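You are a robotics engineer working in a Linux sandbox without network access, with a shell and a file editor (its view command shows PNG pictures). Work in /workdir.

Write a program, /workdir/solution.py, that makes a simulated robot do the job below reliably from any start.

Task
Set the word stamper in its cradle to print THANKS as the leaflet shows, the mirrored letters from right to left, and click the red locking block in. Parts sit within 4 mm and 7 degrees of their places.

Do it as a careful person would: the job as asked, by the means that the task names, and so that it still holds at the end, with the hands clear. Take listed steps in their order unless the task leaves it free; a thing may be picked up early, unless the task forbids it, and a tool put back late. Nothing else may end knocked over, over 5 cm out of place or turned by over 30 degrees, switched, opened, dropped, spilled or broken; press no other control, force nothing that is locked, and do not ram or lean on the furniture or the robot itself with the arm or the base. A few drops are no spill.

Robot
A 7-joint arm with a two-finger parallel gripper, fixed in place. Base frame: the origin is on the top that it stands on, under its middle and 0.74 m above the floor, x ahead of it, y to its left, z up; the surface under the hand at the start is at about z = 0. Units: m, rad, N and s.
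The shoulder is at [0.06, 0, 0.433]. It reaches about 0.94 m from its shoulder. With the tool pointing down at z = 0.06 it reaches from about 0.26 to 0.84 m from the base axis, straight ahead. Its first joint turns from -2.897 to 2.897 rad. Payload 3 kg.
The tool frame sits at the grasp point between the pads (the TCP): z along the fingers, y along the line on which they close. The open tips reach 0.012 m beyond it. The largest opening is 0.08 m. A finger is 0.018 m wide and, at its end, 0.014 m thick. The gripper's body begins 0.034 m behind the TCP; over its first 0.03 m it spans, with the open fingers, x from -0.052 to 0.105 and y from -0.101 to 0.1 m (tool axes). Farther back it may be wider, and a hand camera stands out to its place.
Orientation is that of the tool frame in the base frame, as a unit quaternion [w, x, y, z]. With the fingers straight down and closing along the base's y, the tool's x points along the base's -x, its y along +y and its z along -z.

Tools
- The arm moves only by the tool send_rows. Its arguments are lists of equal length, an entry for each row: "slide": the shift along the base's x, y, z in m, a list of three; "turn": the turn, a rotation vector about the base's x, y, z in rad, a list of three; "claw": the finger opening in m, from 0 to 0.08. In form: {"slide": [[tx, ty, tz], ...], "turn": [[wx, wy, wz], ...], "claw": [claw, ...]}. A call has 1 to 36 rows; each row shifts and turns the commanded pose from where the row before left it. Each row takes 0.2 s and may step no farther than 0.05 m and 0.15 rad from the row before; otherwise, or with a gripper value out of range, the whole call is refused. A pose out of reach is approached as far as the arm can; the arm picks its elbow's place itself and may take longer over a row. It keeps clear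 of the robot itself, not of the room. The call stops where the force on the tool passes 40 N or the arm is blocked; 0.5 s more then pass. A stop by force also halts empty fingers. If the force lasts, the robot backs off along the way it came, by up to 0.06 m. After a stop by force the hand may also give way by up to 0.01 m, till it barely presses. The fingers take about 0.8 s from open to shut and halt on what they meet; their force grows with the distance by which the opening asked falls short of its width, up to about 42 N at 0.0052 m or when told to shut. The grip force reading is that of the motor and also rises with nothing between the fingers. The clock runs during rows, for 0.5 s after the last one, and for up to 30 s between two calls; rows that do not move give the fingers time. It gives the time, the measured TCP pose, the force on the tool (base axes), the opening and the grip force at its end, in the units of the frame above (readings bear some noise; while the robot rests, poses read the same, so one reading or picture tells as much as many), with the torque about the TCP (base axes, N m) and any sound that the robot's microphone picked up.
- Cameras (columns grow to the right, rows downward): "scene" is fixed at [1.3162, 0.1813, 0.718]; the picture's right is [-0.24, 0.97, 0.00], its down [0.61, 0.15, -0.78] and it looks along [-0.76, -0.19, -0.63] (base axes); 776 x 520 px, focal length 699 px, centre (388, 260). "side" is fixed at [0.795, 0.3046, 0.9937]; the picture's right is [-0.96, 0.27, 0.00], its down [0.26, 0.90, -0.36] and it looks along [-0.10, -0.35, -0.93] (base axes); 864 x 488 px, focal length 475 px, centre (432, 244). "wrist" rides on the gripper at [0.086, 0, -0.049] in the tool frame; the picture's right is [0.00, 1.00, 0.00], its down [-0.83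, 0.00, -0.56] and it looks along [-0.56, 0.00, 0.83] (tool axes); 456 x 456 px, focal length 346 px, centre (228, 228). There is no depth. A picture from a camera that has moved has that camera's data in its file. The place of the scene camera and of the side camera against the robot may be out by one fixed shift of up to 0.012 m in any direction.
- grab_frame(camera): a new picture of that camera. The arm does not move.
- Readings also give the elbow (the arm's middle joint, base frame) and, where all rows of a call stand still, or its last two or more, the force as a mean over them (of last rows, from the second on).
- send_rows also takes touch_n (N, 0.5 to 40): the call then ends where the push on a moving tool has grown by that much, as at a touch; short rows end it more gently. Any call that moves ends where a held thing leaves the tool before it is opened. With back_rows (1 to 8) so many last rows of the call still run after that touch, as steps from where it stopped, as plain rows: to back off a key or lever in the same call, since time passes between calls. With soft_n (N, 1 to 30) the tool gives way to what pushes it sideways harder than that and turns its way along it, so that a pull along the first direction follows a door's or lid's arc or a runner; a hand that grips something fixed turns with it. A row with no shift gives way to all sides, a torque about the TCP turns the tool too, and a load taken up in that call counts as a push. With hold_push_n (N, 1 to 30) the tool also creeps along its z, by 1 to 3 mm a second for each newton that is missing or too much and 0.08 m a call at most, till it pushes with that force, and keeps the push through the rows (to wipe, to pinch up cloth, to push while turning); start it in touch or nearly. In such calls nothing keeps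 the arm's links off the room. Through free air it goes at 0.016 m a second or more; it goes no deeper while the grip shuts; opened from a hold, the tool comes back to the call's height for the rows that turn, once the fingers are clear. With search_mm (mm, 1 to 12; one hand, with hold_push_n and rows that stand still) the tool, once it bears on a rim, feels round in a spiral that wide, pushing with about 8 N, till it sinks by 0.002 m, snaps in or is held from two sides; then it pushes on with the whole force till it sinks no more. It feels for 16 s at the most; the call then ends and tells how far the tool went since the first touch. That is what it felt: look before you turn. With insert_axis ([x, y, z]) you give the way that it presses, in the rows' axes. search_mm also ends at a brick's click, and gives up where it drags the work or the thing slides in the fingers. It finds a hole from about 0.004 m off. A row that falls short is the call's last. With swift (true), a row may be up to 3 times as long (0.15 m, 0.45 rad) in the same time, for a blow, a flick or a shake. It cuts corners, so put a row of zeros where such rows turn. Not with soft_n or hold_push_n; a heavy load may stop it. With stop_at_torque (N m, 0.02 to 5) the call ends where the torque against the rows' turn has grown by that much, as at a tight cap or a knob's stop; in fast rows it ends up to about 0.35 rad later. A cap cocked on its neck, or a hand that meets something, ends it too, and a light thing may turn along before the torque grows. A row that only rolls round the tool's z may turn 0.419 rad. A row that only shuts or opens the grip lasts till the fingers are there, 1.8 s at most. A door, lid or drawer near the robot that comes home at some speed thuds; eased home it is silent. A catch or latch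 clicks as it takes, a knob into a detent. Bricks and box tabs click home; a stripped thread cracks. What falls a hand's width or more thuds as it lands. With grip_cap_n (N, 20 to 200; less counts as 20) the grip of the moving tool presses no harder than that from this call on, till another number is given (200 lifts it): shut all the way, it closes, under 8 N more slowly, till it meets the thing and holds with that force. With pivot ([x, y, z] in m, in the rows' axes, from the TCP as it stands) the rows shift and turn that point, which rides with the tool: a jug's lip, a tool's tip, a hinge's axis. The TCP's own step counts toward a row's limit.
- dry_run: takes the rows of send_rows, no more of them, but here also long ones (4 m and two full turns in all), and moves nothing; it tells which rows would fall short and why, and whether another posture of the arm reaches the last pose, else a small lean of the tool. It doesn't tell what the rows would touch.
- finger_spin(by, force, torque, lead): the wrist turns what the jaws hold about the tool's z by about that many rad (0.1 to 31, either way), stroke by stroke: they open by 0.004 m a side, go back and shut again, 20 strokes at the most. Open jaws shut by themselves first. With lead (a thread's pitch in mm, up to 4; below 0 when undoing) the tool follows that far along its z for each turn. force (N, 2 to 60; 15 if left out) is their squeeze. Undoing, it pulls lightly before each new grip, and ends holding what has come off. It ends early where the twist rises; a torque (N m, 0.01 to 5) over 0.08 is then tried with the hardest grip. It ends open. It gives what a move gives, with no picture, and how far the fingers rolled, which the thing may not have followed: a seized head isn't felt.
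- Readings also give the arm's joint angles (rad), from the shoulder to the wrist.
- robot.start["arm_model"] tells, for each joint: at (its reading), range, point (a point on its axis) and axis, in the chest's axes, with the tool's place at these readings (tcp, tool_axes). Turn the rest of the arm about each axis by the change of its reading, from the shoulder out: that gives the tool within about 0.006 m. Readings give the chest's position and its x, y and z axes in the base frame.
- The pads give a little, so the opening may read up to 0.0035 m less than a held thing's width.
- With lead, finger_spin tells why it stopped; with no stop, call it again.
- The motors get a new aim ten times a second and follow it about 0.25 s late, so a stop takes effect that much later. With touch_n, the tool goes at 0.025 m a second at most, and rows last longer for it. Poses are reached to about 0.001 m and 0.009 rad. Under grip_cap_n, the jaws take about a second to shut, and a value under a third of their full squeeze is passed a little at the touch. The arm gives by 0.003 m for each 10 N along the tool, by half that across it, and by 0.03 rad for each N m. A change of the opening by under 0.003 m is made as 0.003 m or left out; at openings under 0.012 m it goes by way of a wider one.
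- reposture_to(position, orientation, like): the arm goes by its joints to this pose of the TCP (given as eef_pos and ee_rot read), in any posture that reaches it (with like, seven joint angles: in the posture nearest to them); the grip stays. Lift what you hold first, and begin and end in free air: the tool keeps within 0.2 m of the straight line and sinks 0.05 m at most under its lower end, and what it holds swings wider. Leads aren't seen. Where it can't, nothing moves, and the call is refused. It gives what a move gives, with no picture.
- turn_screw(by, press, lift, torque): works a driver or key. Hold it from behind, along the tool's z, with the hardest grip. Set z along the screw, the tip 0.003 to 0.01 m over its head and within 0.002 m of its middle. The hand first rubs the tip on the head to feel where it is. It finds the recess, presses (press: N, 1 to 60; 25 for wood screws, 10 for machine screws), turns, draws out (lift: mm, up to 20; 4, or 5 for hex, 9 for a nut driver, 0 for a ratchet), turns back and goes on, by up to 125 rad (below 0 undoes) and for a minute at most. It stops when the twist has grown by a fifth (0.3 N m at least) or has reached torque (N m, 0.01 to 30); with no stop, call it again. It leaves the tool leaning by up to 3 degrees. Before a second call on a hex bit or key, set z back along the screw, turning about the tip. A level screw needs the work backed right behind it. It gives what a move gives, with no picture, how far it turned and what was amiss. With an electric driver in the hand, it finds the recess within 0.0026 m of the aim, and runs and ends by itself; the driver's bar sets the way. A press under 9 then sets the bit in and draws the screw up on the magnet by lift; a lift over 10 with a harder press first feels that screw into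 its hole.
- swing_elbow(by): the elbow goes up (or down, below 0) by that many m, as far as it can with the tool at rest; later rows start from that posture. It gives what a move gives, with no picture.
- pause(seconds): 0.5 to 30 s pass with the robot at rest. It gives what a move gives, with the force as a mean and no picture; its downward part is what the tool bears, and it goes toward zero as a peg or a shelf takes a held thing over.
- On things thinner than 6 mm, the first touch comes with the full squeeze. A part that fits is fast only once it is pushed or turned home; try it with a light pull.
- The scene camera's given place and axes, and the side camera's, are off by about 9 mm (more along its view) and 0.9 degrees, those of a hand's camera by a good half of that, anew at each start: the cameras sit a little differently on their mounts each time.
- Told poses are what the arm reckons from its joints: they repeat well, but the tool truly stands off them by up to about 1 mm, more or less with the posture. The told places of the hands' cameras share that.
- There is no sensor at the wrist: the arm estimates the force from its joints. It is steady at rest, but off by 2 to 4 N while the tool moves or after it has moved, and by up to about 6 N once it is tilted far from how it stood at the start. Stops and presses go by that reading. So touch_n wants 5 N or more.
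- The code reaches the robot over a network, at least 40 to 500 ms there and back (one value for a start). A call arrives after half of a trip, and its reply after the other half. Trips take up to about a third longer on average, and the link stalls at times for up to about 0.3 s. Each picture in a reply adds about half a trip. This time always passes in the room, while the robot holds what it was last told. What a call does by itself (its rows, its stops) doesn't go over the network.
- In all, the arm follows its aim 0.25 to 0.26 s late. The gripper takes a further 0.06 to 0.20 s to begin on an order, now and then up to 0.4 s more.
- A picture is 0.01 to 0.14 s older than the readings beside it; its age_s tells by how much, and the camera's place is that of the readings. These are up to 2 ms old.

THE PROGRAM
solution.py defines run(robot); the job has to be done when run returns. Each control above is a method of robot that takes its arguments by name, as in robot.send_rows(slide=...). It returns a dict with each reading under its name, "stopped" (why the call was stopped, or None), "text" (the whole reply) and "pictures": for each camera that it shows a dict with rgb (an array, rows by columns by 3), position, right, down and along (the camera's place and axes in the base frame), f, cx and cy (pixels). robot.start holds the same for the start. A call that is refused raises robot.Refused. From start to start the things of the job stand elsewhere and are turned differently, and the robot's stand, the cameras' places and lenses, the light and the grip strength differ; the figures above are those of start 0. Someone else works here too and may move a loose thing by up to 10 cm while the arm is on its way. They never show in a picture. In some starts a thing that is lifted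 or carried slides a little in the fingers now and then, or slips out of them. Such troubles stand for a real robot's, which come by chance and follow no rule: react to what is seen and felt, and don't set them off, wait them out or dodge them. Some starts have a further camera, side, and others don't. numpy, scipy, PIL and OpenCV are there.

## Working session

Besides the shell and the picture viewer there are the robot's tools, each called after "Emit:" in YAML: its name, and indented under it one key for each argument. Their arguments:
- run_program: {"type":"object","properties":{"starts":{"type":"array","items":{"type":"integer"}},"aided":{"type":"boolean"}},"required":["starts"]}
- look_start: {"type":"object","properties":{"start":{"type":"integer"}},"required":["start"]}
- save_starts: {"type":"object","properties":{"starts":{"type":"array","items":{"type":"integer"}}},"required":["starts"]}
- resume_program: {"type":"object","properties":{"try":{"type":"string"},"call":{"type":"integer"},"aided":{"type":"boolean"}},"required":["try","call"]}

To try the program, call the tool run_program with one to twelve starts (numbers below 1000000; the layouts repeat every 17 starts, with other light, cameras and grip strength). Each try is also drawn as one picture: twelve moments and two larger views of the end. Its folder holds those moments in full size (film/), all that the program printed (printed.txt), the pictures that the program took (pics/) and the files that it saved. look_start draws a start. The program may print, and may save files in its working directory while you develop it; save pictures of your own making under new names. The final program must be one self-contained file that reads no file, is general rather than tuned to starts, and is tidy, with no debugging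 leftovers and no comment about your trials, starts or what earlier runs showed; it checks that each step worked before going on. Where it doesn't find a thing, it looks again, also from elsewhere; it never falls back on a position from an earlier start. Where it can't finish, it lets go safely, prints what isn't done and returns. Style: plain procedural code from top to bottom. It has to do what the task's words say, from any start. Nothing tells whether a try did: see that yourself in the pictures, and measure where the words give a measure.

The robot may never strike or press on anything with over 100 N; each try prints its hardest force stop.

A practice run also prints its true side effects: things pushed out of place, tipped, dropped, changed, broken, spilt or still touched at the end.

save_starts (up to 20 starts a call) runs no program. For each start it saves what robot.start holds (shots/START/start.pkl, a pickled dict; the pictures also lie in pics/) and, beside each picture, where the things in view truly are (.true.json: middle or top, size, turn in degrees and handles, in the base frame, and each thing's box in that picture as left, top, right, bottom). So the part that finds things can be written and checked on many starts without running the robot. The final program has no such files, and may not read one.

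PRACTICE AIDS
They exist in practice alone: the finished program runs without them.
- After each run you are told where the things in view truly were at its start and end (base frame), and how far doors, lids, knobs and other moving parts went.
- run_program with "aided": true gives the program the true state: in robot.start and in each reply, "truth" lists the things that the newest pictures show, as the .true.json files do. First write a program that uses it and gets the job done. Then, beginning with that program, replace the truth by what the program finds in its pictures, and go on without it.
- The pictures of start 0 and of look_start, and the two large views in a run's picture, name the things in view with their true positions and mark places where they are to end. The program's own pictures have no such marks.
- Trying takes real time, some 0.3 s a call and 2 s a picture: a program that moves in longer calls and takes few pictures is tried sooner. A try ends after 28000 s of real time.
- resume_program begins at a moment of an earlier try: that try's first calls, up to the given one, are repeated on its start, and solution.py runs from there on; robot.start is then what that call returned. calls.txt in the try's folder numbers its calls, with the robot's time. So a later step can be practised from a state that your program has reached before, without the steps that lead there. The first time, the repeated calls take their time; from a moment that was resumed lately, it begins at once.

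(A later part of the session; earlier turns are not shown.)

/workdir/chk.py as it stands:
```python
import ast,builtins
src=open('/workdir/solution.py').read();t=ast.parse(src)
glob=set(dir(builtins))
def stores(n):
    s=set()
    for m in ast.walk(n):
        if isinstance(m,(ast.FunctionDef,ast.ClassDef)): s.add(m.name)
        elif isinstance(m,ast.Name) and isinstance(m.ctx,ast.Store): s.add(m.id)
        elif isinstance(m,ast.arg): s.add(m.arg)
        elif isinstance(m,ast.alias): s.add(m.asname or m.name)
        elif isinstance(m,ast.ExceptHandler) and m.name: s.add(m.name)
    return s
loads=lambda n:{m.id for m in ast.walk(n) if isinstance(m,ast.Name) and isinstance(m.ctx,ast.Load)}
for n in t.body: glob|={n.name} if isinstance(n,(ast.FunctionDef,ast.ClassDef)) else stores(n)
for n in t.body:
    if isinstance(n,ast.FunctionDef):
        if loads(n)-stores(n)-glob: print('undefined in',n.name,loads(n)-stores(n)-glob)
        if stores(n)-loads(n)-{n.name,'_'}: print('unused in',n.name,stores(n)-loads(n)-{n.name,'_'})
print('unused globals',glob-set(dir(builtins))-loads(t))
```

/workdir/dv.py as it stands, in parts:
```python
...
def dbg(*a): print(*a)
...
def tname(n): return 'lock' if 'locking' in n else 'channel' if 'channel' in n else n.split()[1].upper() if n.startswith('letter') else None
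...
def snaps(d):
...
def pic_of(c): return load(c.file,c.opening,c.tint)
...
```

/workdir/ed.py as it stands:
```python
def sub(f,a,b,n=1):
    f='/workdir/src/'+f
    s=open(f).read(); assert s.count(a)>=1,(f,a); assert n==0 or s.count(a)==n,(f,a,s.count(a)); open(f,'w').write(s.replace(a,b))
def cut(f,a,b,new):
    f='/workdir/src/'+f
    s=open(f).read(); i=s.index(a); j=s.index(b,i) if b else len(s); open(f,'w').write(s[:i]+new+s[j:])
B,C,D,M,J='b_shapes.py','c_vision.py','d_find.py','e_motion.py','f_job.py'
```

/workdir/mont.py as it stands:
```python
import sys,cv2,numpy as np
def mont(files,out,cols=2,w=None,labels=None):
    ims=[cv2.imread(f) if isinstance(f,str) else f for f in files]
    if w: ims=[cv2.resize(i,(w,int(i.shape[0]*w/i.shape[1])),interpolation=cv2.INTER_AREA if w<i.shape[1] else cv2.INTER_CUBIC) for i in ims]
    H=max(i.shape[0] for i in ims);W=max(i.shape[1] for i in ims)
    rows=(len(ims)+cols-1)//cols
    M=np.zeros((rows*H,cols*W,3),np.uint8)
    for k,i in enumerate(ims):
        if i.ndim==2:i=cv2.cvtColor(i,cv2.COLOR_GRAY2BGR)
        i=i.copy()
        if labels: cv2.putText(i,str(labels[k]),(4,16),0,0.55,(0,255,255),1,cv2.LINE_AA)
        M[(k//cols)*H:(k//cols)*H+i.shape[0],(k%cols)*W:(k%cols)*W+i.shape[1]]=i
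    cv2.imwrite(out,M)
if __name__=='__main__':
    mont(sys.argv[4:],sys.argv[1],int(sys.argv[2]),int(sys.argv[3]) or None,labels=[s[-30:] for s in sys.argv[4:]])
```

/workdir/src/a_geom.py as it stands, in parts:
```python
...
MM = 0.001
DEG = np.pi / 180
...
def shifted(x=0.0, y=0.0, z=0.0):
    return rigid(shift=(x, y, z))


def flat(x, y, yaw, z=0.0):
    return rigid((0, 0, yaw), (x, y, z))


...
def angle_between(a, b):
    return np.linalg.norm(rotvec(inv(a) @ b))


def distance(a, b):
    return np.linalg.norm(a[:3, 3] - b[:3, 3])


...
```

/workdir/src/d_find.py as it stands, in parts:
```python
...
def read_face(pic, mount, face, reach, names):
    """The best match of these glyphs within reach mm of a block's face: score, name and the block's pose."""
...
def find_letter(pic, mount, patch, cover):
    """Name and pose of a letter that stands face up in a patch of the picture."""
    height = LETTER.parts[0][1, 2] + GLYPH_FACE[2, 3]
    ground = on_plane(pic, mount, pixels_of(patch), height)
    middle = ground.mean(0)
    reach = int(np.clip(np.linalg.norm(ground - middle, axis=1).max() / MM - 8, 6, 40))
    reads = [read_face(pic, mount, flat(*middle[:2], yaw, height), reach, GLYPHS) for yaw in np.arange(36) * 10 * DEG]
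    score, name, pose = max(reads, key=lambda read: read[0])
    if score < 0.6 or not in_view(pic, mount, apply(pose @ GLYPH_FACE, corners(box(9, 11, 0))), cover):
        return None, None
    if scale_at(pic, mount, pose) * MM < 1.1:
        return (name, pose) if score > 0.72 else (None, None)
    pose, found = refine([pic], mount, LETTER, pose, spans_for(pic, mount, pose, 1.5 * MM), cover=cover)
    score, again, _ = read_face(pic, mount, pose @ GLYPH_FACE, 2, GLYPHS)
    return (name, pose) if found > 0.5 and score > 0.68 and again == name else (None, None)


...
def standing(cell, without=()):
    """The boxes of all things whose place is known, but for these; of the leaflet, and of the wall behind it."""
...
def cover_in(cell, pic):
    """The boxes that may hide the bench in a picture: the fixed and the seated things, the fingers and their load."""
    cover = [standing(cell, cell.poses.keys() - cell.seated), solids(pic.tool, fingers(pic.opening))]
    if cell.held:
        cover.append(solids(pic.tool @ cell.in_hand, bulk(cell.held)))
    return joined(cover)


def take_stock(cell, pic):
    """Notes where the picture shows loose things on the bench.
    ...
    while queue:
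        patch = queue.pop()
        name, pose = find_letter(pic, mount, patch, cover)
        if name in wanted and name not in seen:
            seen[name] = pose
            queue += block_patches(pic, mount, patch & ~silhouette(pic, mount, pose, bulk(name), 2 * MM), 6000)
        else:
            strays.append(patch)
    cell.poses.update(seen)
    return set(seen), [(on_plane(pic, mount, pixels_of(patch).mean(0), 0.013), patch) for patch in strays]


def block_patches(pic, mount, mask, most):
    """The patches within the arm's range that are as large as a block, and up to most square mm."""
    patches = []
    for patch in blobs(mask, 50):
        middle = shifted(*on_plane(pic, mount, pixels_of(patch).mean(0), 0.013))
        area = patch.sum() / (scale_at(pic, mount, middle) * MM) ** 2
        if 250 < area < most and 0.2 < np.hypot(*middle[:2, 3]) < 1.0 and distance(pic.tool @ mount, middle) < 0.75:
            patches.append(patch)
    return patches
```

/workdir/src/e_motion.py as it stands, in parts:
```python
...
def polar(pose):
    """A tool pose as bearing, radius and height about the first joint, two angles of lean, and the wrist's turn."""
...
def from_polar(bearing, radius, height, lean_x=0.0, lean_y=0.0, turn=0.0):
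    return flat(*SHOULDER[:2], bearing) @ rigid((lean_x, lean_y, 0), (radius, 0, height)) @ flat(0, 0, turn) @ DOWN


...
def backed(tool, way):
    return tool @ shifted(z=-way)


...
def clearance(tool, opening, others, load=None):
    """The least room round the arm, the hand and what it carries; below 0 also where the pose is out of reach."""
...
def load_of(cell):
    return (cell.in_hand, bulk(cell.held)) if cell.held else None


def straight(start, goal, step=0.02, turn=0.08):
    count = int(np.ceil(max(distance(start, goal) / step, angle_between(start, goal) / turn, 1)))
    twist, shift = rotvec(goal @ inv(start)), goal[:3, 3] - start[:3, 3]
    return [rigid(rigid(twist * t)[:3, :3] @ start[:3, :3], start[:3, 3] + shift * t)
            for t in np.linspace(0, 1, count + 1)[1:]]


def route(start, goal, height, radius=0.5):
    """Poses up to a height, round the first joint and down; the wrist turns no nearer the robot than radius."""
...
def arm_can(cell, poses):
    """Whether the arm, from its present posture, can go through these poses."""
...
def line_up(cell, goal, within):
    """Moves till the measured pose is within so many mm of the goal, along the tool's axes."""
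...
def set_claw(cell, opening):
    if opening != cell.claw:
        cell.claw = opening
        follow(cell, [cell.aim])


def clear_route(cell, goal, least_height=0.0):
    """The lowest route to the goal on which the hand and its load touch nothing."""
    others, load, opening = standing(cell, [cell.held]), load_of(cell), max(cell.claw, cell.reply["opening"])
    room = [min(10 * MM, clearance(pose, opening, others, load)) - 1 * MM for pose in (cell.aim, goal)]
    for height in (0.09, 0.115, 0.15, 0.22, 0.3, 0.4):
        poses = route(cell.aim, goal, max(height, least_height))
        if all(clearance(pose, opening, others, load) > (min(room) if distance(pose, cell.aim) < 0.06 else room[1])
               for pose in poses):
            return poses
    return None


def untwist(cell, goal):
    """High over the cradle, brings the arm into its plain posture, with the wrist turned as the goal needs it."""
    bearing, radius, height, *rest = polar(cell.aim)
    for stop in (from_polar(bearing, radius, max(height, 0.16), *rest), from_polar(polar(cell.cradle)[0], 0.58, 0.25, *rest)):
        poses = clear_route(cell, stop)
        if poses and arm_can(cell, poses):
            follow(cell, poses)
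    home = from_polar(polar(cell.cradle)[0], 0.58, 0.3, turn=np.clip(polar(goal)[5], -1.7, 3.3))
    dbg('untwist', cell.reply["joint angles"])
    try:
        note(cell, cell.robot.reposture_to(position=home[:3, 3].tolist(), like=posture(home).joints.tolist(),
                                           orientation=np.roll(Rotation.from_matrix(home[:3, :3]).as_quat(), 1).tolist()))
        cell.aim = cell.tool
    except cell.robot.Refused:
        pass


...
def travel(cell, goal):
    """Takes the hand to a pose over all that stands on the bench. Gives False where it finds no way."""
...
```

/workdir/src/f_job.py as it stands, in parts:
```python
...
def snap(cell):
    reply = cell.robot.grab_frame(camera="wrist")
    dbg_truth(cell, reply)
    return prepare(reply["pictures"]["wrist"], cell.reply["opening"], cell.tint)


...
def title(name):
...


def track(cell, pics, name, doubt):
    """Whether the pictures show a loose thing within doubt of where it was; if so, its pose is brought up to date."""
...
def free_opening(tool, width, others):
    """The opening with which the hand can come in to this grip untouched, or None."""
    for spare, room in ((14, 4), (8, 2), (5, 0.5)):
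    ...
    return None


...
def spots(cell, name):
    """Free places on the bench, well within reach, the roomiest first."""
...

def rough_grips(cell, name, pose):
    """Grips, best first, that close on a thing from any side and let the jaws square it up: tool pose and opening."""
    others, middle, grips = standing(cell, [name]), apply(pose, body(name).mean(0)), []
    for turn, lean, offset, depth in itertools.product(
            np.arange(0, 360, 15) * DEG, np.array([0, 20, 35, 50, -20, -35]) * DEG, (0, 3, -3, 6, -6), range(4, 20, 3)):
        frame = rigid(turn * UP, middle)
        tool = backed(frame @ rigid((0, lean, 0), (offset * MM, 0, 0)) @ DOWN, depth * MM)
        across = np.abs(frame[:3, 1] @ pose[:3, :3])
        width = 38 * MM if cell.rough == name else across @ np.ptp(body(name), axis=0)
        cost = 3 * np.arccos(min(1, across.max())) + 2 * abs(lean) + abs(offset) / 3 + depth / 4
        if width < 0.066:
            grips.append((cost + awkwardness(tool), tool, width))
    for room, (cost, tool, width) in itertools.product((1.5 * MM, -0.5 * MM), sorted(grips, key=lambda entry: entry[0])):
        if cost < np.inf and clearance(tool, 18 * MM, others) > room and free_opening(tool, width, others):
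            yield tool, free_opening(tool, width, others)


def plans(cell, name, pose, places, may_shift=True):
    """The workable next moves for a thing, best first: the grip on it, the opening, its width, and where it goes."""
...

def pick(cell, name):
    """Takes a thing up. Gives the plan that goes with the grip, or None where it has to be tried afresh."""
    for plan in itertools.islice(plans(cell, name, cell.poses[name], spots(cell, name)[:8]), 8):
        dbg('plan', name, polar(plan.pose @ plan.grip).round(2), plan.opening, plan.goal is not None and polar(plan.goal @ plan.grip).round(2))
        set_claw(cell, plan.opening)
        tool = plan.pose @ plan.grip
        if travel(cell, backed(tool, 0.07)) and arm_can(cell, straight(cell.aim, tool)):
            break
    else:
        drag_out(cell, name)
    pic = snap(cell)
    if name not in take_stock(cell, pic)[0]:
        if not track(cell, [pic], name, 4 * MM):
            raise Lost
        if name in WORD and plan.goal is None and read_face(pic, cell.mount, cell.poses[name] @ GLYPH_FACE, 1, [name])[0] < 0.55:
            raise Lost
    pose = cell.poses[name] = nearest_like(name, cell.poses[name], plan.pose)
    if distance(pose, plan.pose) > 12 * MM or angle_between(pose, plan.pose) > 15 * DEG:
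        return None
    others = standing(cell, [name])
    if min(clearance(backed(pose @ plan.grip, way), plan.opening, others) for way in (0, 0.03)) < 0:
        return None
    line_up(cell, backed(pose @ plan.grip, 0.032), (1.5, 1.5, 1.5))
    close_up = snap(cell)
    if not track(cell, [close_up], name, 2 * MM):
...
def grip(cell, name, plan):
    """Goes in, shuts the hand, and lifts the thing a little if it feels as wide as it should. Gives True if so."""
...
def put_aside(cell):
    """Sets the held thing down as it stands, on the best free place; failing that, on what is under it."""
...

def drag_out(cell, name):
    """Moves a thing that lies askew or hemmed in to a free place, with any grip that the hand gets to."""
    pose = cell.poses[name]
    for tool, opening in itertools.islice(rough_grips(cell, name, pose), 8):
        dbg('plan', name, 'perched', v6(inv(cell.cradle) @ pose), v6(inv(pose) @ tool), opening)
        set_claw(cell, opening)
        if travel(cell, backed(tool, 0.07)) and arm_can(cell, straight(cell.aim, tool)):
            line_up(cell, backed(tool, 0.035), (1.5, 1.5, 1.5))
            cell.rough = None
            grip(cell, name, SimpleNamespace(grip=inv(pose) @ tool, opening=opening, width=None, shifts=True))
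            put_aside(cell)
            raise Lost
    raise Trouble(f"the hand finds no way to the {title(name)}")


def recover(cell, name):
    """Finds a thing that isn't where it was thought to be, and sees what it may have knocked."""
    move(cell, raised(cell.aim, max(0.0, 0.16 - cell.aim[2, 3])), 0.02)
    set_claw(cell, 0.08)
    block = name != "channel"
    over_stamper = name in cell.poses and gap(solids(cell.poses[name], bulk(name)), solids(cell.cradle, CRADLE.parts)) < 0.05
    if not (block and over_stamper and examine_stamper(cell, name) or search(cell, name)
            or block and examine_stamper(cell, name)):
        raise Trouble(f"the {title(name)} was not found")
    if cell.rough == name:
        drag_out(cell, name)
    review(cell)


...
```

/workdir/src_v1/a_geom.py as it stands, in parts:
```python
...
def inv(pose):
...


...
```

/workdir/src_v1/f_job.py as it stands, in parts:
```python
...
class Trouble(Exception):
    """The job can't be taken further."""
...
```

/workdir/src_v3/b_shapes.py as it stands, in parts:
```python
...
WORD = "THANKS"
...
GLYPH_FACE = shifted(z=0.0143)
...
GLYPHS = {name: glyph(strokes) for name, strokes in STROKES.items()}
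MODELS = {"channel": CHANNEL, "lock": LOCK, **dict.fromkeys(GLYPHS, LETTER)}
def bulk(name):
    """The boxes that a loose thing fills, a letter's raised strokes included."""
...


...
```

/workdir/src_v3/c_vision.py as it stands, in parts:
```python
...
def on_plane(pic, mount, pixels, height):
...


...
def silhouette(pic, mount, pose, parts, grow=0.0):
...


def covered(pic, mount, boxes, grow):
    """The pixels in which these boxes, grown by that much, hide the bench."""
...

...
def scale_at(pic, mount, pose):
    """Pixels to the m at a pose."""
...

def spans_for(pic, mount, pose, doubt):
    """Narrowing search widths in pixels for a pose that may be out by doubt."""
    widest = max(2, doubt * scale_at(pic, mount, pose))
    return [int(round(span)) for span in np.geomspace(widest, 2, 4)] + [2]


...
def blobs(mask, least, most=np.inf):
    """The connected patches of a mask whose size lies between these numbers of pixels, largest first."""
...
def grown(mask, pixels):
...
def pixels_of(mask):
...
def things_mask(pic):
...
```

```bash
cd /workdir && nproc && cat > t34.py <<'E'
from dv import *
import multiprocessing as mp
cv2.setNumThreads(1)
def one(a):
    d,n,c=a;out=[]
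    if c.cradle is None or c.leaflet is None or not c.truth: return out
    p=pic_of(c);cover=cover_in(c,p);free=things_mask(p)&~covered(p,c.mount,cover,3*MM);red=free&(p.redness>.8)
    for patch in block_patches(p,c.mount,free&~grown(red,3),6000):
        name,pose=find_letter(p,c.mount,patch,cover)
        if name is None: continue
        near=[t for t in c.truth if tname(t['name']) and np.linalg.norm(np.array(t['centre'])-pose[:3,3])<.015]
        true=tname(near[0]['name']) if near else '-'
        eye=(p.tool@c.mount)[:3,3]-pose[:3,3];slant=np.arccos(eye[2]/np.linalg.norm(eye))/DEG
        sc=read_face(p,c.mount,pose@GLYPH_FACE,2,[name])[0]
        oth=max(read_face(p,c.mount,pose@flat(0,0,k*np.pi/2)@GLYPH_FACE,3,[g for g in GLYPHS if g!=name])[0] for k in range(4))
        sil=silhouette(p,c.mount,pose,bulk(name),2*MM);ring=grown(sil,4)&~sil
        out.append((d,n,name,true,scale_at(p,c.mount,pose)*MM,slant,sc,oth,np.mean(p.redness[ring]<.2),near[0]['centre'][2] if near else 0))
    return out
if __name__=='__main__':
    jobs=[(d,n,c) for d in sorted(glob.glob('runs/01[4678]*')) for n,c in snaps(d).items() if n%2==0 or '018_start9' in d]
    with mp.Pool() as P: R=sum(P.map(one,jobs,8),[])
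    pickle.dump(R,open('reads.pkl','wb'));print(len(jobs),len(R))
    for r in R:
        if r[2]!=r[3]: print(r[0][5:],r[1],r[2],r[3],np.array(r[4:]))
E
time python t34.py 2>&1 | tail -50
```

```text
2
1295 813
014_start10 6 E - [ 0.79 62.5   0.74  0.47  1.    0.  ]
014_start10 10 T - [ 0.95 59.05  0.77  0.66  1.    0.  ]
014_start10 10 H - [ 0.95 59.21  0.76  0.64  0.88  0.  ]
014_start10 10 Y - [ 0.81 63.91  0.76  0.72  0.9   0.  ]
014_start10 30 A Y [ 1.09 64.91  0.73  0.69  0.87  0.01]
014_start11 10 A - [ 0.75 66.19  0.75  0.68  0.7   0.  ]
014_start11 10 Y - [ 0.75 66.31  0.81  0.78  1.    0.  ]
014_start6 10 A - [ 0.85 62.59  0.73  0.66  0.73  0.  ]
014_start6 10 Y - [ 0.73 66.72  0.77  0.75  1.    0.  ]
014_start7 10 A - [ 0.74 66.41  0.75  0.7   0.79  0.  ]
016_start2 6 A - [ 0.93 57.03  0.87  0.75  1.    0.  ]
016_start2 10 T - [ 0.87 62.15  0.86  0.67  0.94  0.  ]
016_start2 10 A - [ 0.7  67.87  0.77  0.75  1.    0.  ]
016_start2 10 N - [ 0.66 69.29  0.73  0.65  0.94  0.  ]
016_start2 66 T - [ 0.77 82.89  0.72  0.46  0.54  0.  ]
017_start11 10 A - [ 0.75 66.05  0.74  0.65  0.71  0.  ]
017_start11 10 A - [ 0.74 66.24  0.78  0.78  1.    0.  ]
017_start14 10 A K [ 1.01 56.71  0.73  0.67  1.    0.01]
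017_start14 10 A Y [ 0.77 65.34  0.75  0.75  1.    0.01]
017_start14 30 A R [ 0.67 68.28  0.73  0.66  0.99  0.01]
017_start14 54 T - [ 1.04 56.53  0.73  0.56  0.77  0.  ]
017_start2 6 A - [ 0.93 57.18  0.88  0.75  1.    0.  ]
017_start2 10 T - [ 0.87 62.1   0.87  0.67  0.94  0.  ]
017_start2 10 A - [ 0.7  67.79  0.77  0.76  1.    0.  ]
017_start2 10 N - [ 0.66 69.2   0.75  0.67  0.94  0.  ]
017_start2 58 A - [ 0.99 58.03  0.72  0.62  0.79  0.  ]
018_start11 10 A - [ 0.75 66.11  0.73  0.63  0.73  0.  ]
018_start11 10 Y - [ 0.74 66.21  0.8   0.78  1.    0.  ]
018_start14 28 T - [ 1.01 67.5   0.73  0.51  0.45  0.  ]
018_start14 32 T - [ 1.01 67.47  0.73  0.51  0.5   0.  ]
018_start14 36 T - [ 1.02 67.42  0.73  0.5   0.5   0.  ]
018_start14 40 T - [ 1.01 67.46  0.74  0.51  0.5   0.  ]
018_start14 44 T - [ 1.01 67.42  0.73  0.5   0.49  0.  ]
018_start2 6 A - [ 0.93 57.07  0.88  0.75  1.    0.  ]
018_start2 10 T - [ 0.86 62.04  0.86  0.67  0.94  0.  ]
018_start2 10 N - [ 0.66 69.15  0.73  0.66  0.94  0.  ]
018_start2 10 A - [ 0.7  67.71  0.77  0.76  1.    0.  ]
018_start2 24 A - [ 0.95 56.28  0.72  0.72  0.77  0.  ]
018_start9 34 A Y [ 1.3  60.47  0.78  0.76  1.    0.01]
018_start9 79 A Y [ 0.78 63.39  0.78  0.79  1.    0.01]
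real	1m47.162s
user	3m20.291s
sys	0m10.227s
```

```bash
cd /workdir && cat > t35.py <<'E'
from dv import *
exec(open('src/f_job.py').read())
S=snaps('runs/018_start11');c=S[max(S)];c.rough=None;c.held=None
others=standing(c,[None]);home=from_polar(polar(c.cradle)[0],.58,.3)
for tool,o in itertools.islice(rough_grips(c,'T',c.poses['T']),0,9,4):
    goal=backed(tool,.07);print(polar(goal),clearance(goal,o,others)*1000)
    for h in (.15,.4): print('  ',np.array([clearance(p,o,others)*1000 for p in route(home,goal,h)]).round(0).astype(int).tolist())
E
python t35.py
```

```text
[-0.87  0.4   0.06  0.79 -0.37 -2.01] 2.4738875416138457
   [194, 176, 159, 143, 128, 115, 103, 92, 83, 69, 55, 44, 33, 24, 16, 6, -7, -19, -29, -48, -66, -71, -63, -55, -61, -66, -47, -28, -9, 10, 11, 7, 5, 2]
   [224, 228, 228, 228, 210, 194, 179, 160, 142, 126, 111, 99, 88, 78, 71, 65, 58, 40, 22, 7, -7, -20, -30, -39, -46, -51, -54, -56, -62, -66, -47, -28, -9, 10, 10, 10, 10, 10, 10, 10, 10, 10, 10, 11, 9, 6, 2]
[-0.89  0.4   0.06  0.8  -0.36 -1.99] 1.8423530293243957
   [194, 175, 158, 142, 127, 114, 102, 91, 81, 66, 53, 41, 30, 21, 13, 3, -10, -23, -33, -51, -70, -68, -59, -59, -65, -69, -50, -30, -10, 9, 9, 6, 4, 2]
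   [224, 228, 228, 228, 210, 193, 178, 159, 140, 124, 109, 97, 85, 76, 68, 62, 54, 36, 19, 3, -11, -23, -34, -42, -49, -55, -58, -60, -66, -70, -50, -31, -11, 8, 8, 9, 9, 9, 9, 9, 9, 9, 9, 9, 8, 5, 2]
[-0.89  0.4   0.07  0.8  -0.35 -1.99] 1.503725488924718
   [193, 175, 158, 141, 127, 113, 101, 90, 80, 65, 52, 40, 29, 19, 12, 2, -12, -24, -35, -53, -71, -66, -59, -61, -67, -71, -51, -31, -11, 9, 9, 6, 4, 2]
   [224, 228, 228, 228, 210, 193, 178, 158, 140, 123, 109, 96, 84, 75, 67, 61, 53, 35, 18, 2, -12, -25, -35, -44, -51, -56, -60, -62, -68, -72, -52, -32, -12, 8, 8, 8, 8, 8, 8, 8, 8, 8, 9, 9, 5, 2]
```

```bash
cd /workdir && python - <<'E'
import pickle,numpy as np
R=pickle.load(open('reads.pkl','rb'))
g=np.array([r[4:9] for r in R if r[2]==r[3]])
for lo,hi in ((0,30),(30,40),(40,48),(48,55),(55,90)):
    k=(g[:,1]>=lo)&(g[:,1]<hi);print(lo,hi,k.sum(),np.percentile(g[k,2],[1,10,50]).round(2),np.percentile(g[k,2]-g[k,3],[1,10]).round(2),np.percentile(g[k,4],[1,10]).round(2))
E
cat > e1.py <<'E'
from ed import *
sub(C,'def spans_for','''def steepness(pic, mount, point):
    """The cosine of the angle from straight down at which the camera sees a point."""
    sight = (pic.tool @ mount)[:3, 3] - point
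    return sight[2] / np.linalg.norm(sight)


def spans_for''')
sub(D,'''    middle = ground.mean(0)
    reach''','''    middle = ground.mean(0)
    if steepness(pic, mount, middle) < 0.66:
        return None, None
    reach''')
cut(D,'def block_patches',None,'''def block_patches(pic, mount, mask, most):
    """The patches on the bench, within the arm's range, that are as large as a block and up to most square mm."""
    patches = []
    for patch in blobs(mask, 50):
        middle = shifted(*on_plane(pic, mount, pixels_of(patch).mean(0), 0.013))
        area, way = patch.sum() / (scale_at(pic, mount, middle) * MM) ** 2, distance(pic.tool @ mount, middle)
        near = way < 0.2 or way < 0.75 and steepness(pic, mount, middle[:3, 3]) > 0.55
        if 250 < area < most and near and 0.2 < np.hypot(*middle[:2, 3]) < 1.0:
            around = grown(np.pad(patch, 6), 6) & ~grown(np.pad(patch, 6), 3)
            if np.pad(pic.redness < 0.2, 6)[around].mean() > 0.4:
                patches.append(patch)
    return patches
''')
sub(D,'''    cell.poses.update(seen)
''','''    for name in (wanted & cell.poses.keys()) - seen.keys():
        if any(distance(pose, cell.poses[name]) < 12 * MM for pose in seen.values()):
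            del cell.poses[name]
    cell.poses.update(seen)
''')
cut(M,'def clear_route','def untwist','''def clear_route(cell, goal):
    """The lowest route to the goal on which the hand and its load touch nothing; if need be, it turns over the cradle."""
    others, load, opening = standing(cell, [cell.held]), load_of(cell), max(cell.claw, cell.reply["opening"])
    room = [min(10 * MM, clearance(pose, opening, others, load)) - 1 * MM for pose in (cell.aim, goal)]
    hubs = [from_polar(polar(cell.cradle)[0], np.clip(radius, 0.45, 0.65), 0.2, *turns)
            for _, radius, _, *turns in map(polar, (cell.aim, goal))]
    for stops in ([cell.aim, goal], [cell.aim, *hubs, goal]):
        for height in (0.09, 0.115, 0.15, 0.22, 0.3, 0.4):
            poses = [pose for a, b in zip(stops, stops[1:]) for pose in route(a, b, height)]
            if all(clearance(pose, opening, others, load) > (min(room) if distance(pose, cell.aim) < 0.06 else room[1])
                   for pose in poses):
                return poses
    return None


''')
sub(J,'def rough_grips(cell, name, pose):\n    """Grips, best first, that close on a thing from any side and let the jaws square it up: tool pose and opening."""',
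 'def rough_plans(cell, name, pose):\n    """Grips, best first, that close on a thing from any side and let the jaws square it up."""')
sub(J,'''        if cost < np.inf and clearance(tool, 18 * MM, others) > room and free_opening(tool, width, others):
            yield tool, free_opening(tool, width, others)
''','''        opening = cost < np.inf and clearance(tool, 18 * MM, others) > room and free_opening(tool, width, others)
        if opening:
            yield SimpleNamespace(pose=pose, grip=inv(pose) @ tool, opening=opening, width=None, goal=None, shifts=True)
''')
cut(J,'def pick','    pose = cell.poses[name] = nearest_like','''def approach(cell, options):
    """Takes the hand up to the first of these plans' grips that it gets to. Gives that plan, or None."""
    failed = []
    for plan in options:
        tool = plan.pose @ plan.grip
        if all(angle_between(tool, other) > 0.15 for other in failed):
            dbg('plan', next(k for k, v in cell.poses.items() if distance(v, plan.pose) < 1e-6), 'perched' if plan.width is None else '', polar(tool).round(2), plan.opening, plan.goal is not None and polar(plan.goal @ plan.grip).round(2))
            set_claw(cell, plan.opening)
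            if travel(cell, backed(tool, 0.07)) and arm_can(cell, straight(cell.aim, tool)):
                return plan
            failed.append(tool)
        if len(failed) == 8:
            break
    return None


def pick(cell, name):
    """Takes a thing up. Gives the plan that goes with the grip, or None where it has to be tried afresh."""
    plan = approach(cell, plans(cell, name, cell.poses[name], spots(cell, name)[:8]))
    if plan is None:
        drag_out(cell, name)
    pic = snap(cell)
    if name not in take_stock(cell, pic)[0]:
        if name not in cell.poses or not track(cell, [pic], name, 4 * MM):
            raise Lost
        if name in WORD and plan.goal is None and read_face(pic, cell.mount, cell.poses[name] @ GLYPH_FACE, 1, [name])[0] < 0.65:
            raise Lost
''')
cut(J,'def drag_out','def recover','''def drag_out(cell, name):
    """Moves a thing that lies askew or hemmed in to a free place, where it has to be found anew."""
    plan = approach(cell, rough_plans(cell, name, cell.poses[name]))
    if plan is None:
        raise Trouble(f"the hand finds no way to the {title(name)}")
    line_up(cell, backed(plan.pose @ plan.grip, 0.035), (1.5, 1.5, 1.5))
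    cell.rough = None
    grip(cell, name, plan)
    put_aside(cell)
    raise Lost


''')
E
python e1.py && python build.py && python chk.py && cat > t35.py <<'E'
from dv import *
exec(open('src/f_job.py').read())
S=snaps('runs/018_start11');c=S[max(S)];c.rough=None;c.held=None;c.aim=from_polar(polar(c.cradle)[0],.58,.3);c.claw=.04;c.reply=dict(opening=.04)
for p in itertools.islice(rough_plans(c,'T',c.poses['T']),0,9,4):
    r=clear_route(c,backed(p.pose@p.grip,.07));print(r and len(r))
for d in sorted(glob.glob('runs/01[468]*')):
    S=snaps(d);c=S[12];c.poses={};c.held=None;c.seated=set()
    for n in range(1,12):
        if S[n].time>=S[12].time or S[n].poses: break
        take_stock(c,pic_of(S[n]))
    T={tname(t['name']):t for n in range(1,12) for t in S[n].truth}
    print(d,n,set(MODELS)-set(c.poses),max((round(np.linalg.norm(v[:2,3]-T[k]['centre'][:2])*1000,1),k) for k,v in c.poses.items() if k!='channel'))
E
python t35.py
```

```text
0 30 192 [0.83 0.87 0.92] [0.1  0.13] [0.88 1.  ]
30 40 200 [0.79 0.84 0.89] [0.09 0.11] [0.56 1.  ]
40 48 105 [0.76 0.79 0.85] [0.06 0.08] [0.83 1.  ]
48 55 85 [0.7  0.75 0.85] [0.04 0.09] [0.52 0.73]
55 90 191 [0.69 0.73 0.79] [0.   0.04] [0.53 0.81]
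1687 lines
unused in blobs {'count'}
unused in shifting_grips {'cell'}
unused in dbg_drop {'cell'}
unused globals {'_LOG', 'time', 'run'}
51
51
51Traceback (most recent call last):
  File "/workdir/t35.py", line 9, in <module>
    if S[n].time>=S[12].time or S[n].poses: break
       ^^^^^^^^^^^^^^^^^^^^^
TypeError: '>=' not supported between instances of 'NoneType' and 'NoneType'
```

```bash
cd /workdir; ls; cat dbg.py; cat build.py; wc -l src/*.py; ls runs | tail -20
```

```text
base0.py
build.py
callof.sh
chk.py
collect.py
dbg.py
dev0.py
dv.py
e1.py
ed.py
endtruth.py
lg.sh
meas.py
mont.py
pics
reads.pkl
rect.pkl
runs
shots
solution.py
solution_dbg.py
src
src_v1
src_v2
src_v3
start0
t1.py
t10.py
t11.py
t12.py
t13.py
t14.py
t15.py
t16.py
t17.py
t18.py
t19.py
t2.py
t20.py
t21.py
t22.py
t23.py
t24.py
t25.py
t26.py
t27.py
t28.py
t29.py
t3.py
t30.py
t31.py
t32.py
t33.py
t34.py
t35.py
t4.py
t5.py
t6.py
t7.py
t8.py
t9.py
v


import json, time
_LOG = []
def v6(T): return np.r_[T[:3,3]*1000,rotvec(T)/DEG].round(1)
_N = [0]
def dbg(*a):
    with np.printoptions(precision=3, suppress=True, linewidth=250):
        with open('log.txt', 'a') as f: print(f'[{_N[0]}]', *a, file=f)
def dbg_truth(cell, reply):
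    _N[0] += 1
    with open('snaps.jsonl', 'a') as f:
        print(json.dumps(dict(n=_N[0], time=reply.get('time'), opening=cell.reply['opening'], held=cell.held, in_hand=None if cell.in_hand is None else cell.in_hand.tolist(),
              mount=cell.mount.tolist(), cradle=None if cell.cradle is None else cell.cradle.tolist(), leaflet=None if cell.leaflet is None else cell.leaflet.tolist(),
              seated=sorted(cell.seated), poses={k: v.tolist() for k, v in cell.poses.items()}, truth=reply.get('truth'), joints=cell.reply['joint angles'])), file=f)
def dbg_drop(cell):
    pass
_DROPS = dict(zip(WORD + 'L', [0] * 7))
_RNG = np.random.default_rng()
_FORCE = 1
def dbg_over(cell):
    k = 'L' if cell.held == 'lock' else cell.held
    if k not in _DROPS or _DROPS[k] >= _FORCE * 2 or _DROPS[k] and _RNG.random() < 0.5: 
        _DROPS[k] = 9
        return
    _DROPS[k] += 1
    off = flat(_RNG.uniform(-15, 30) * MM, _RNG.normal(0, 7) * MM, _RNG.normal(0, 15) * DEG, (10 + _RNG.uniform(24, 40)) * MM)
    if travel(cell, seat_of(cell, cell.held) @ off @ inv(cell.in_hand)):
        dbg('FORCED', cell.held, v6(off))
        set_claw(cell, 0.04); move(cell, raised(cell.aim, 0.04)); set_claw(cell, 0.0)
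import glob,sys,re
s=''.join(open(f).read() for f in sorted(glob.glob('/workdir/src/[a-z]_*.py')))
if 'final' in sys.argv:
    s=''.join(l for l in s.splitlines(True) if not l.strip().startswith('dbg'))
    assert 'dbg' not in s
else: s+=open('/workdir/dbg.py').read()
compile(s,'solution.py','exec')
open('/workdir/solution.py','w').write(s);print(len(s.splitlines()),'lines')
   86 src/a_geom.py
  135 src/b_shapes.py
  223 src/c_vision.py
  266 src/d_find.py
  247 src/e_motion.py
  700 src/f_job.py
 1657 total
014_start10
014_start11
014_start5
014_start6
014_start7
014_start8
015_start5
016_start0
016_start12
016_start14
016_start16
016_start2
016_start3
017_start11
017_start14
017_start2
018_start11
018_start14
018_start2
018_start9
```

```bash
cd /workdir; cat src/a_geom.py src/b_shapes.py
```

```text
import itertools
from types import SimpleNamespace

import cv2
import numpy as np
from numpy.linalg import inv
from scipy.ndimage import uniform_filter
from scipy.optimize import least_squares
from scipy.spatial.transform import Rotation

MM = 0.001
DEG = np.pi / 180
UP = np.array([0.0, 0.0, 1.0])


# ---------------------------------------------------------------- geometry

def rigid(turn=(0, 0, 0), shift=(0, 0, 0)):
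    """A 4 x 4 pose from a rotation vector or matrix and a shift."""
    pose = np.eye(4)
    pose[:3, :3] = turn if np.ndim(turn) == 2 else Rotation.from_rotvec(turn).as_matrix()
    pose[:3, 3] = shift
    return pose


def shifted(x=0.0, y=0.0, z=0.0):
    return rigid(shift=(x, y, z))


def flat(x, y, yaw, z=0.0):
    return rigid((0, 0, yaw), (x, y, z))


def apply(pose, points):
    return np.asarray(points, float) @ pose[:3, :3].T + pose[:3, 3]


def rotvec(pose):
    return Rotation.from_matrix(pose[:3, :3]).as_rotvec()


def angle_between(a, b):
    return np.linalg.norm(rotvec(inv(a) @ b))


def distance(a, b):
    return np.linalg.norm(a[:3, 3] - b[:3, 3])


def heading(pose):
    return np.arctan2(pose[1, 0], pose[0, 0])


def wrap(angle, middle=0.0):
    return (angle - middle + np.pi) % (2 * np.pi) - np.pi + middle


def box(x, y, z):
    """Low and high corner, in m, from extents in mm; one number stands for plus and minus that much."""
    return np.array([e if np.ndim(e) else (-e, e) for e in (x, y, z)], float).T * MM


def corners(part):
    return np.array(list(itertools.product(*part.T)))


def solids(pose, parts):
    """Boxes of a thing at a pose, as middles, axes and half sizes."""
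    parts = np.array(parts)
    return apply(pose, parts.mean(1)), np.repeat(pose[None, :3, :3], len(parts), 0), (parts[:, 1] - parts[:, 0]) / 2


def joined(groups):
    return tuple(np.concatenate(column) for column in zip(*groups))


def gap(first, second):
    """The least clearance between two sets of boxes, by separating axes; below 0 they overlap."""
    (c1, r1, h1), (c2, r2, h2) = first, second
    i, j = np.indices((len(c1), len(c2))).reshape(2, -1)
    a, b = r1[i].transpose(0, 2, 1), r2[j].transpose(0, 2, 1)
    axes = np.concatenate([a, b, np.cross(a[:, :, None], b[:, None]).reshape(-1, 9, 3)], 1)
    length = np.linalg.norm(axes, axis=2)
    apart = (np.abs(axes @ (c2[j] - c1[i])[:, :, None]) - np.abs(axes @ r1[i]) @ h1[i][:, :, None]
             - np.abs(axes @ r2[j]) @ h2[j][:, :, None])[:, :, 0]
    return np.where(length > 1e-3, apart / np.maximum(length, 1e-3), -1).max(1).min()


def crossings(points, eye, boxes):
    """Where the line from each point (0) to the eye (1) enters and leaves each box."""
    middle, axes, half = boxes
    start = np.einsum("nmi,mij->nmj", points[:, None] - middle, axes)
    ray = np.einsum("mi,mij->mj", eye - middle, axes) - start + 1e-12
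    one, other = (0.05 * MM - half - start) / ray, (half - 0.05 * MM - start) / ray
    return np.minimum(one, other).max(2), np.maximum(one, other).min(2)


def hidden(points, eye, boxes):
    """Which points the boxes hide from the eye."""
    enter, leave = crossings(points, eye, boxes)
    return ((enter < leave) & (leave > 0) & (enter < 1)).any(1)


# ---------------------------------------------------------------- the things and the hand

def shape(parts, hollow=None, bevel=0.0, spacing=1.0):
    """A thing made of boxes, the last of them with a hollow open to the top, and points along its edges."""
    rows = []
    for part in parts + ([] if hollow is None else [hollow]):
        for along, sides in itertools.product(range(3), itertools.product((0, 1), repeat=2)):
            across = [axis for axis in range(3) if axis != along]
            faces = np.eye(3)[across] * (2 * np.array(sides) - 1)[:, None] * (part is not hollow)
            for step in np.arange(part[0, along] + 1.5 * MM, part[1, along] - 1.4 * MM, spacing * MM):
                point = np.full(3, step)
                point[across] = part[sides, across]
                rows.append((point, np.eye(3)[along], faces))
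    walls = list(parts)
    if hollow is not None:
        whole = walls.pop()
        for axis, side in ((0, 0), (0, 1), (1, 0), (1, 1), (2, 0)):
            wall = whole.copy()
            wall[1 - side, axis] = hollow[side, axis]
            if wall[1, axis] > wall[0, axis]:
                walls.append(wall)
    points, tangents, faces = map(np.array, zip(*rows))
    return SimpleNamespace(parts=parts, walls=walls, points=points, tangents=tangents, faces=faces, bevel=bevel * MM)


SLOT = box(51.5, 12, (12, 30))
TROUGH = box(69.6, 12.6, (34, 44))
RED_END = box((-80, -76), 12, (44, 44))
CRADLE = shape([box(82, 36, (2, 12)), box(66, 24, (12, 30))], SLOT, spacing=2)
CHANNEL = shape([box(50, 11, (0, 30)), box((-81.5, -73.5), 16.4, (30, 44)), box(73.5, 16.4, (30, 44))], TROUGH,
                bevel=0.3, spacing=1.5)
LOCK = shape([box(8, 11.8, 11.8)], bevel=1.0, spacing=0.7)
LETTER = shape([box(10.1, 12.1, 12.8)], bevel=0.8, spacing=0.7)
LEAFLET = shape([box(210, (0, 2), (0, 297))], spacing=5)
LEAFLET_LEAN = rigid((-27 * DEG, 0, 0))

WORD = "THANKS"
ORDER = ["channel", *WORD, "lock"]
SAME_UPSIDE_DOWN = "HNS"
GLYPH_FACE = shifted(z=0.0143)
STROKES = {
    "T": [[-6.3, 8.3, 6.3, 8.3], [0, 8.3, 0, -8.3]],
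    "H": [[-6.3, 8.3, -6.3, -8.3], [6.3, 8.3, 6.3, -8.3], [-6.3, 0, 6.3, 0]],
    "A": [[-6.3, -8.3, 0, 8.3, 6.3, -8.3], [-4, -2.3, 4, -2.3]],
    "N": [[-6.3, 8.3, -6.3, -8.3, 6.3, 8.3, 6.3, -8.3]],
    "K": [[6.3, 8.3, 6.3, -8.3], [-5.8, 8.3, 6.3, -1.8], [1.7, 2, -6.3, -8.3]],
    "S": [[-5.3, 5.7, -2.8, 7.8, 0, 8.3, 3.2, 7.6, 5.3, 5.2, 5.1, 2.6, 2.8, 0.7,
           -2.8, -0.7, -5.1, -2.6, -5.3, -5.2, -3.2, -7.6, 0, -8.3, 2.8, -7.8, 5.3, -5.7]],
    "R": [[6, -8.3, 6, 8.3, -2, 8.3, -5, 6.8, -5.8, 3.8, -4.8, 0.8, -2, -0.5, 6, -0.5], [0.5, -0.5, -6.2, -8.3]],
    "Y": [[-6.3, 8.3, 0, 0, 6.3, 8.3], [0, 0, 0, -8.3]],
    "E": [[-6, 8.3, 5.5, 8.3, 5.5, -8.3, -6, -8.3], [5.5, 0, -3.5, 0]],
}


def glyph(strokes):
    """A letter's face at one pixel to the mm, rows along its y."""
    face = np.full((230, 190), 255, np.uint8)
    cv2.polylines(face, [np.int32(np.reshape(line, (-1, 2)) * 10 + (95, 115)) for line in strokes], False, 0, 37)
    return cv2.GaussianBlur(cv2.resize(np.float32(face), (19, 23), interpolation=cv2.INTER_AREA), (0, 0), 0.6)


GLYPHS = {name: glyph(strokes) for name, strokes in STROKES.items()}
MODELS = {"channel": CHANNEL, "lock": LOCK, **dict.fromkeys(GLYPHS, LETTER)}


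def bulk(name):
    """The boxes that a loose thing fills, a letter's raised strokes included."""
    return [box(10, 12, (-12.8, 15.8))] if name in GLYPHS else MODELS[name].walls


def body(name):
    """The box by which a thing is held."""
    return CHANNEL.parts[-1] if name == "channel" else bulk(name)[0]


def squared(name, pose, direction):
    """The pose, turned about the thing's body till the nearest of its axes lies along the direction."""
    axis = max([*pose[:3, :3].T, *-pose[:3, :3].T], key=lambda axis: axis @ direction)
    middle = apply(pose, body(name).mean(0))
    return rigid(Rotation.align_vectors([direction], [axis])[0].as_matrix(), middle) @ shifted(*-middle) @ pose


def resting(name, pose):
    """The pose, raised or lowered till the thing's lowest corner is on the bench."""
    return shifted(z=-min(apply(pose, corners(part))[:, 2].min() for part in bulk(name))) @ pose


def settled(name, pose):
    """The pose into which a thing sinks from this one when it is let go on the bench."""
    return resting(name, squared(name, pose, UP))


HALF_TURNS = [np.eye(4)] + [rigid(np.pi * axis) for axis in np.eye(3)[::-1]]
QUARTER_ROLL = rigid((np.pi / 2, 0, 0))


def alike(name):
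    """The turns after which a thing looks the same; the lock's width and height differ too little to be seen."""
    if name == "lock":
        return HALF_TURNS + [turn @ QUARTER_ROLL for turn in HALF_TURNS]
    return HALF_TURNS[:2 if name in SAME_UPSIDE_DOWN else 1]


def nearest_like(name, pose, before):
    """Of the poses that look the same as this one, the one that is turned least from before."""
    return min((pose @ same for same in alike(name)), key=lambda option: angle_between(option, before))


DOWN = rigid((0, np.pi, 0))
CAMERA = rigid((0, -0.5979, 0), (0.086, 0, -0.049)) @ flat(0, 0, np.pi / 2)
HAND = [box(30, 104, (-120, -35)), box((-55, -30), 25, (-88, -45)), box((70, 108), 18, (-90, -48)),
        box((30, 80), 8, (-100, -75)), box(50, 50, (-270, -110)), box(75, 75, (-165, -115))]


def fingers(opening):
    inner = opening / 2 / MM
    return [box(x, sorted((side * (inner + near), side * (inner + far))), z) for side in (-1, 1)
            for x, near, far, z in ((9.3, 0, 14.5, (-8, 12)), (10, 4, 21, (-16, -8)), (11, 6, 28, (-36, -16)))]
```

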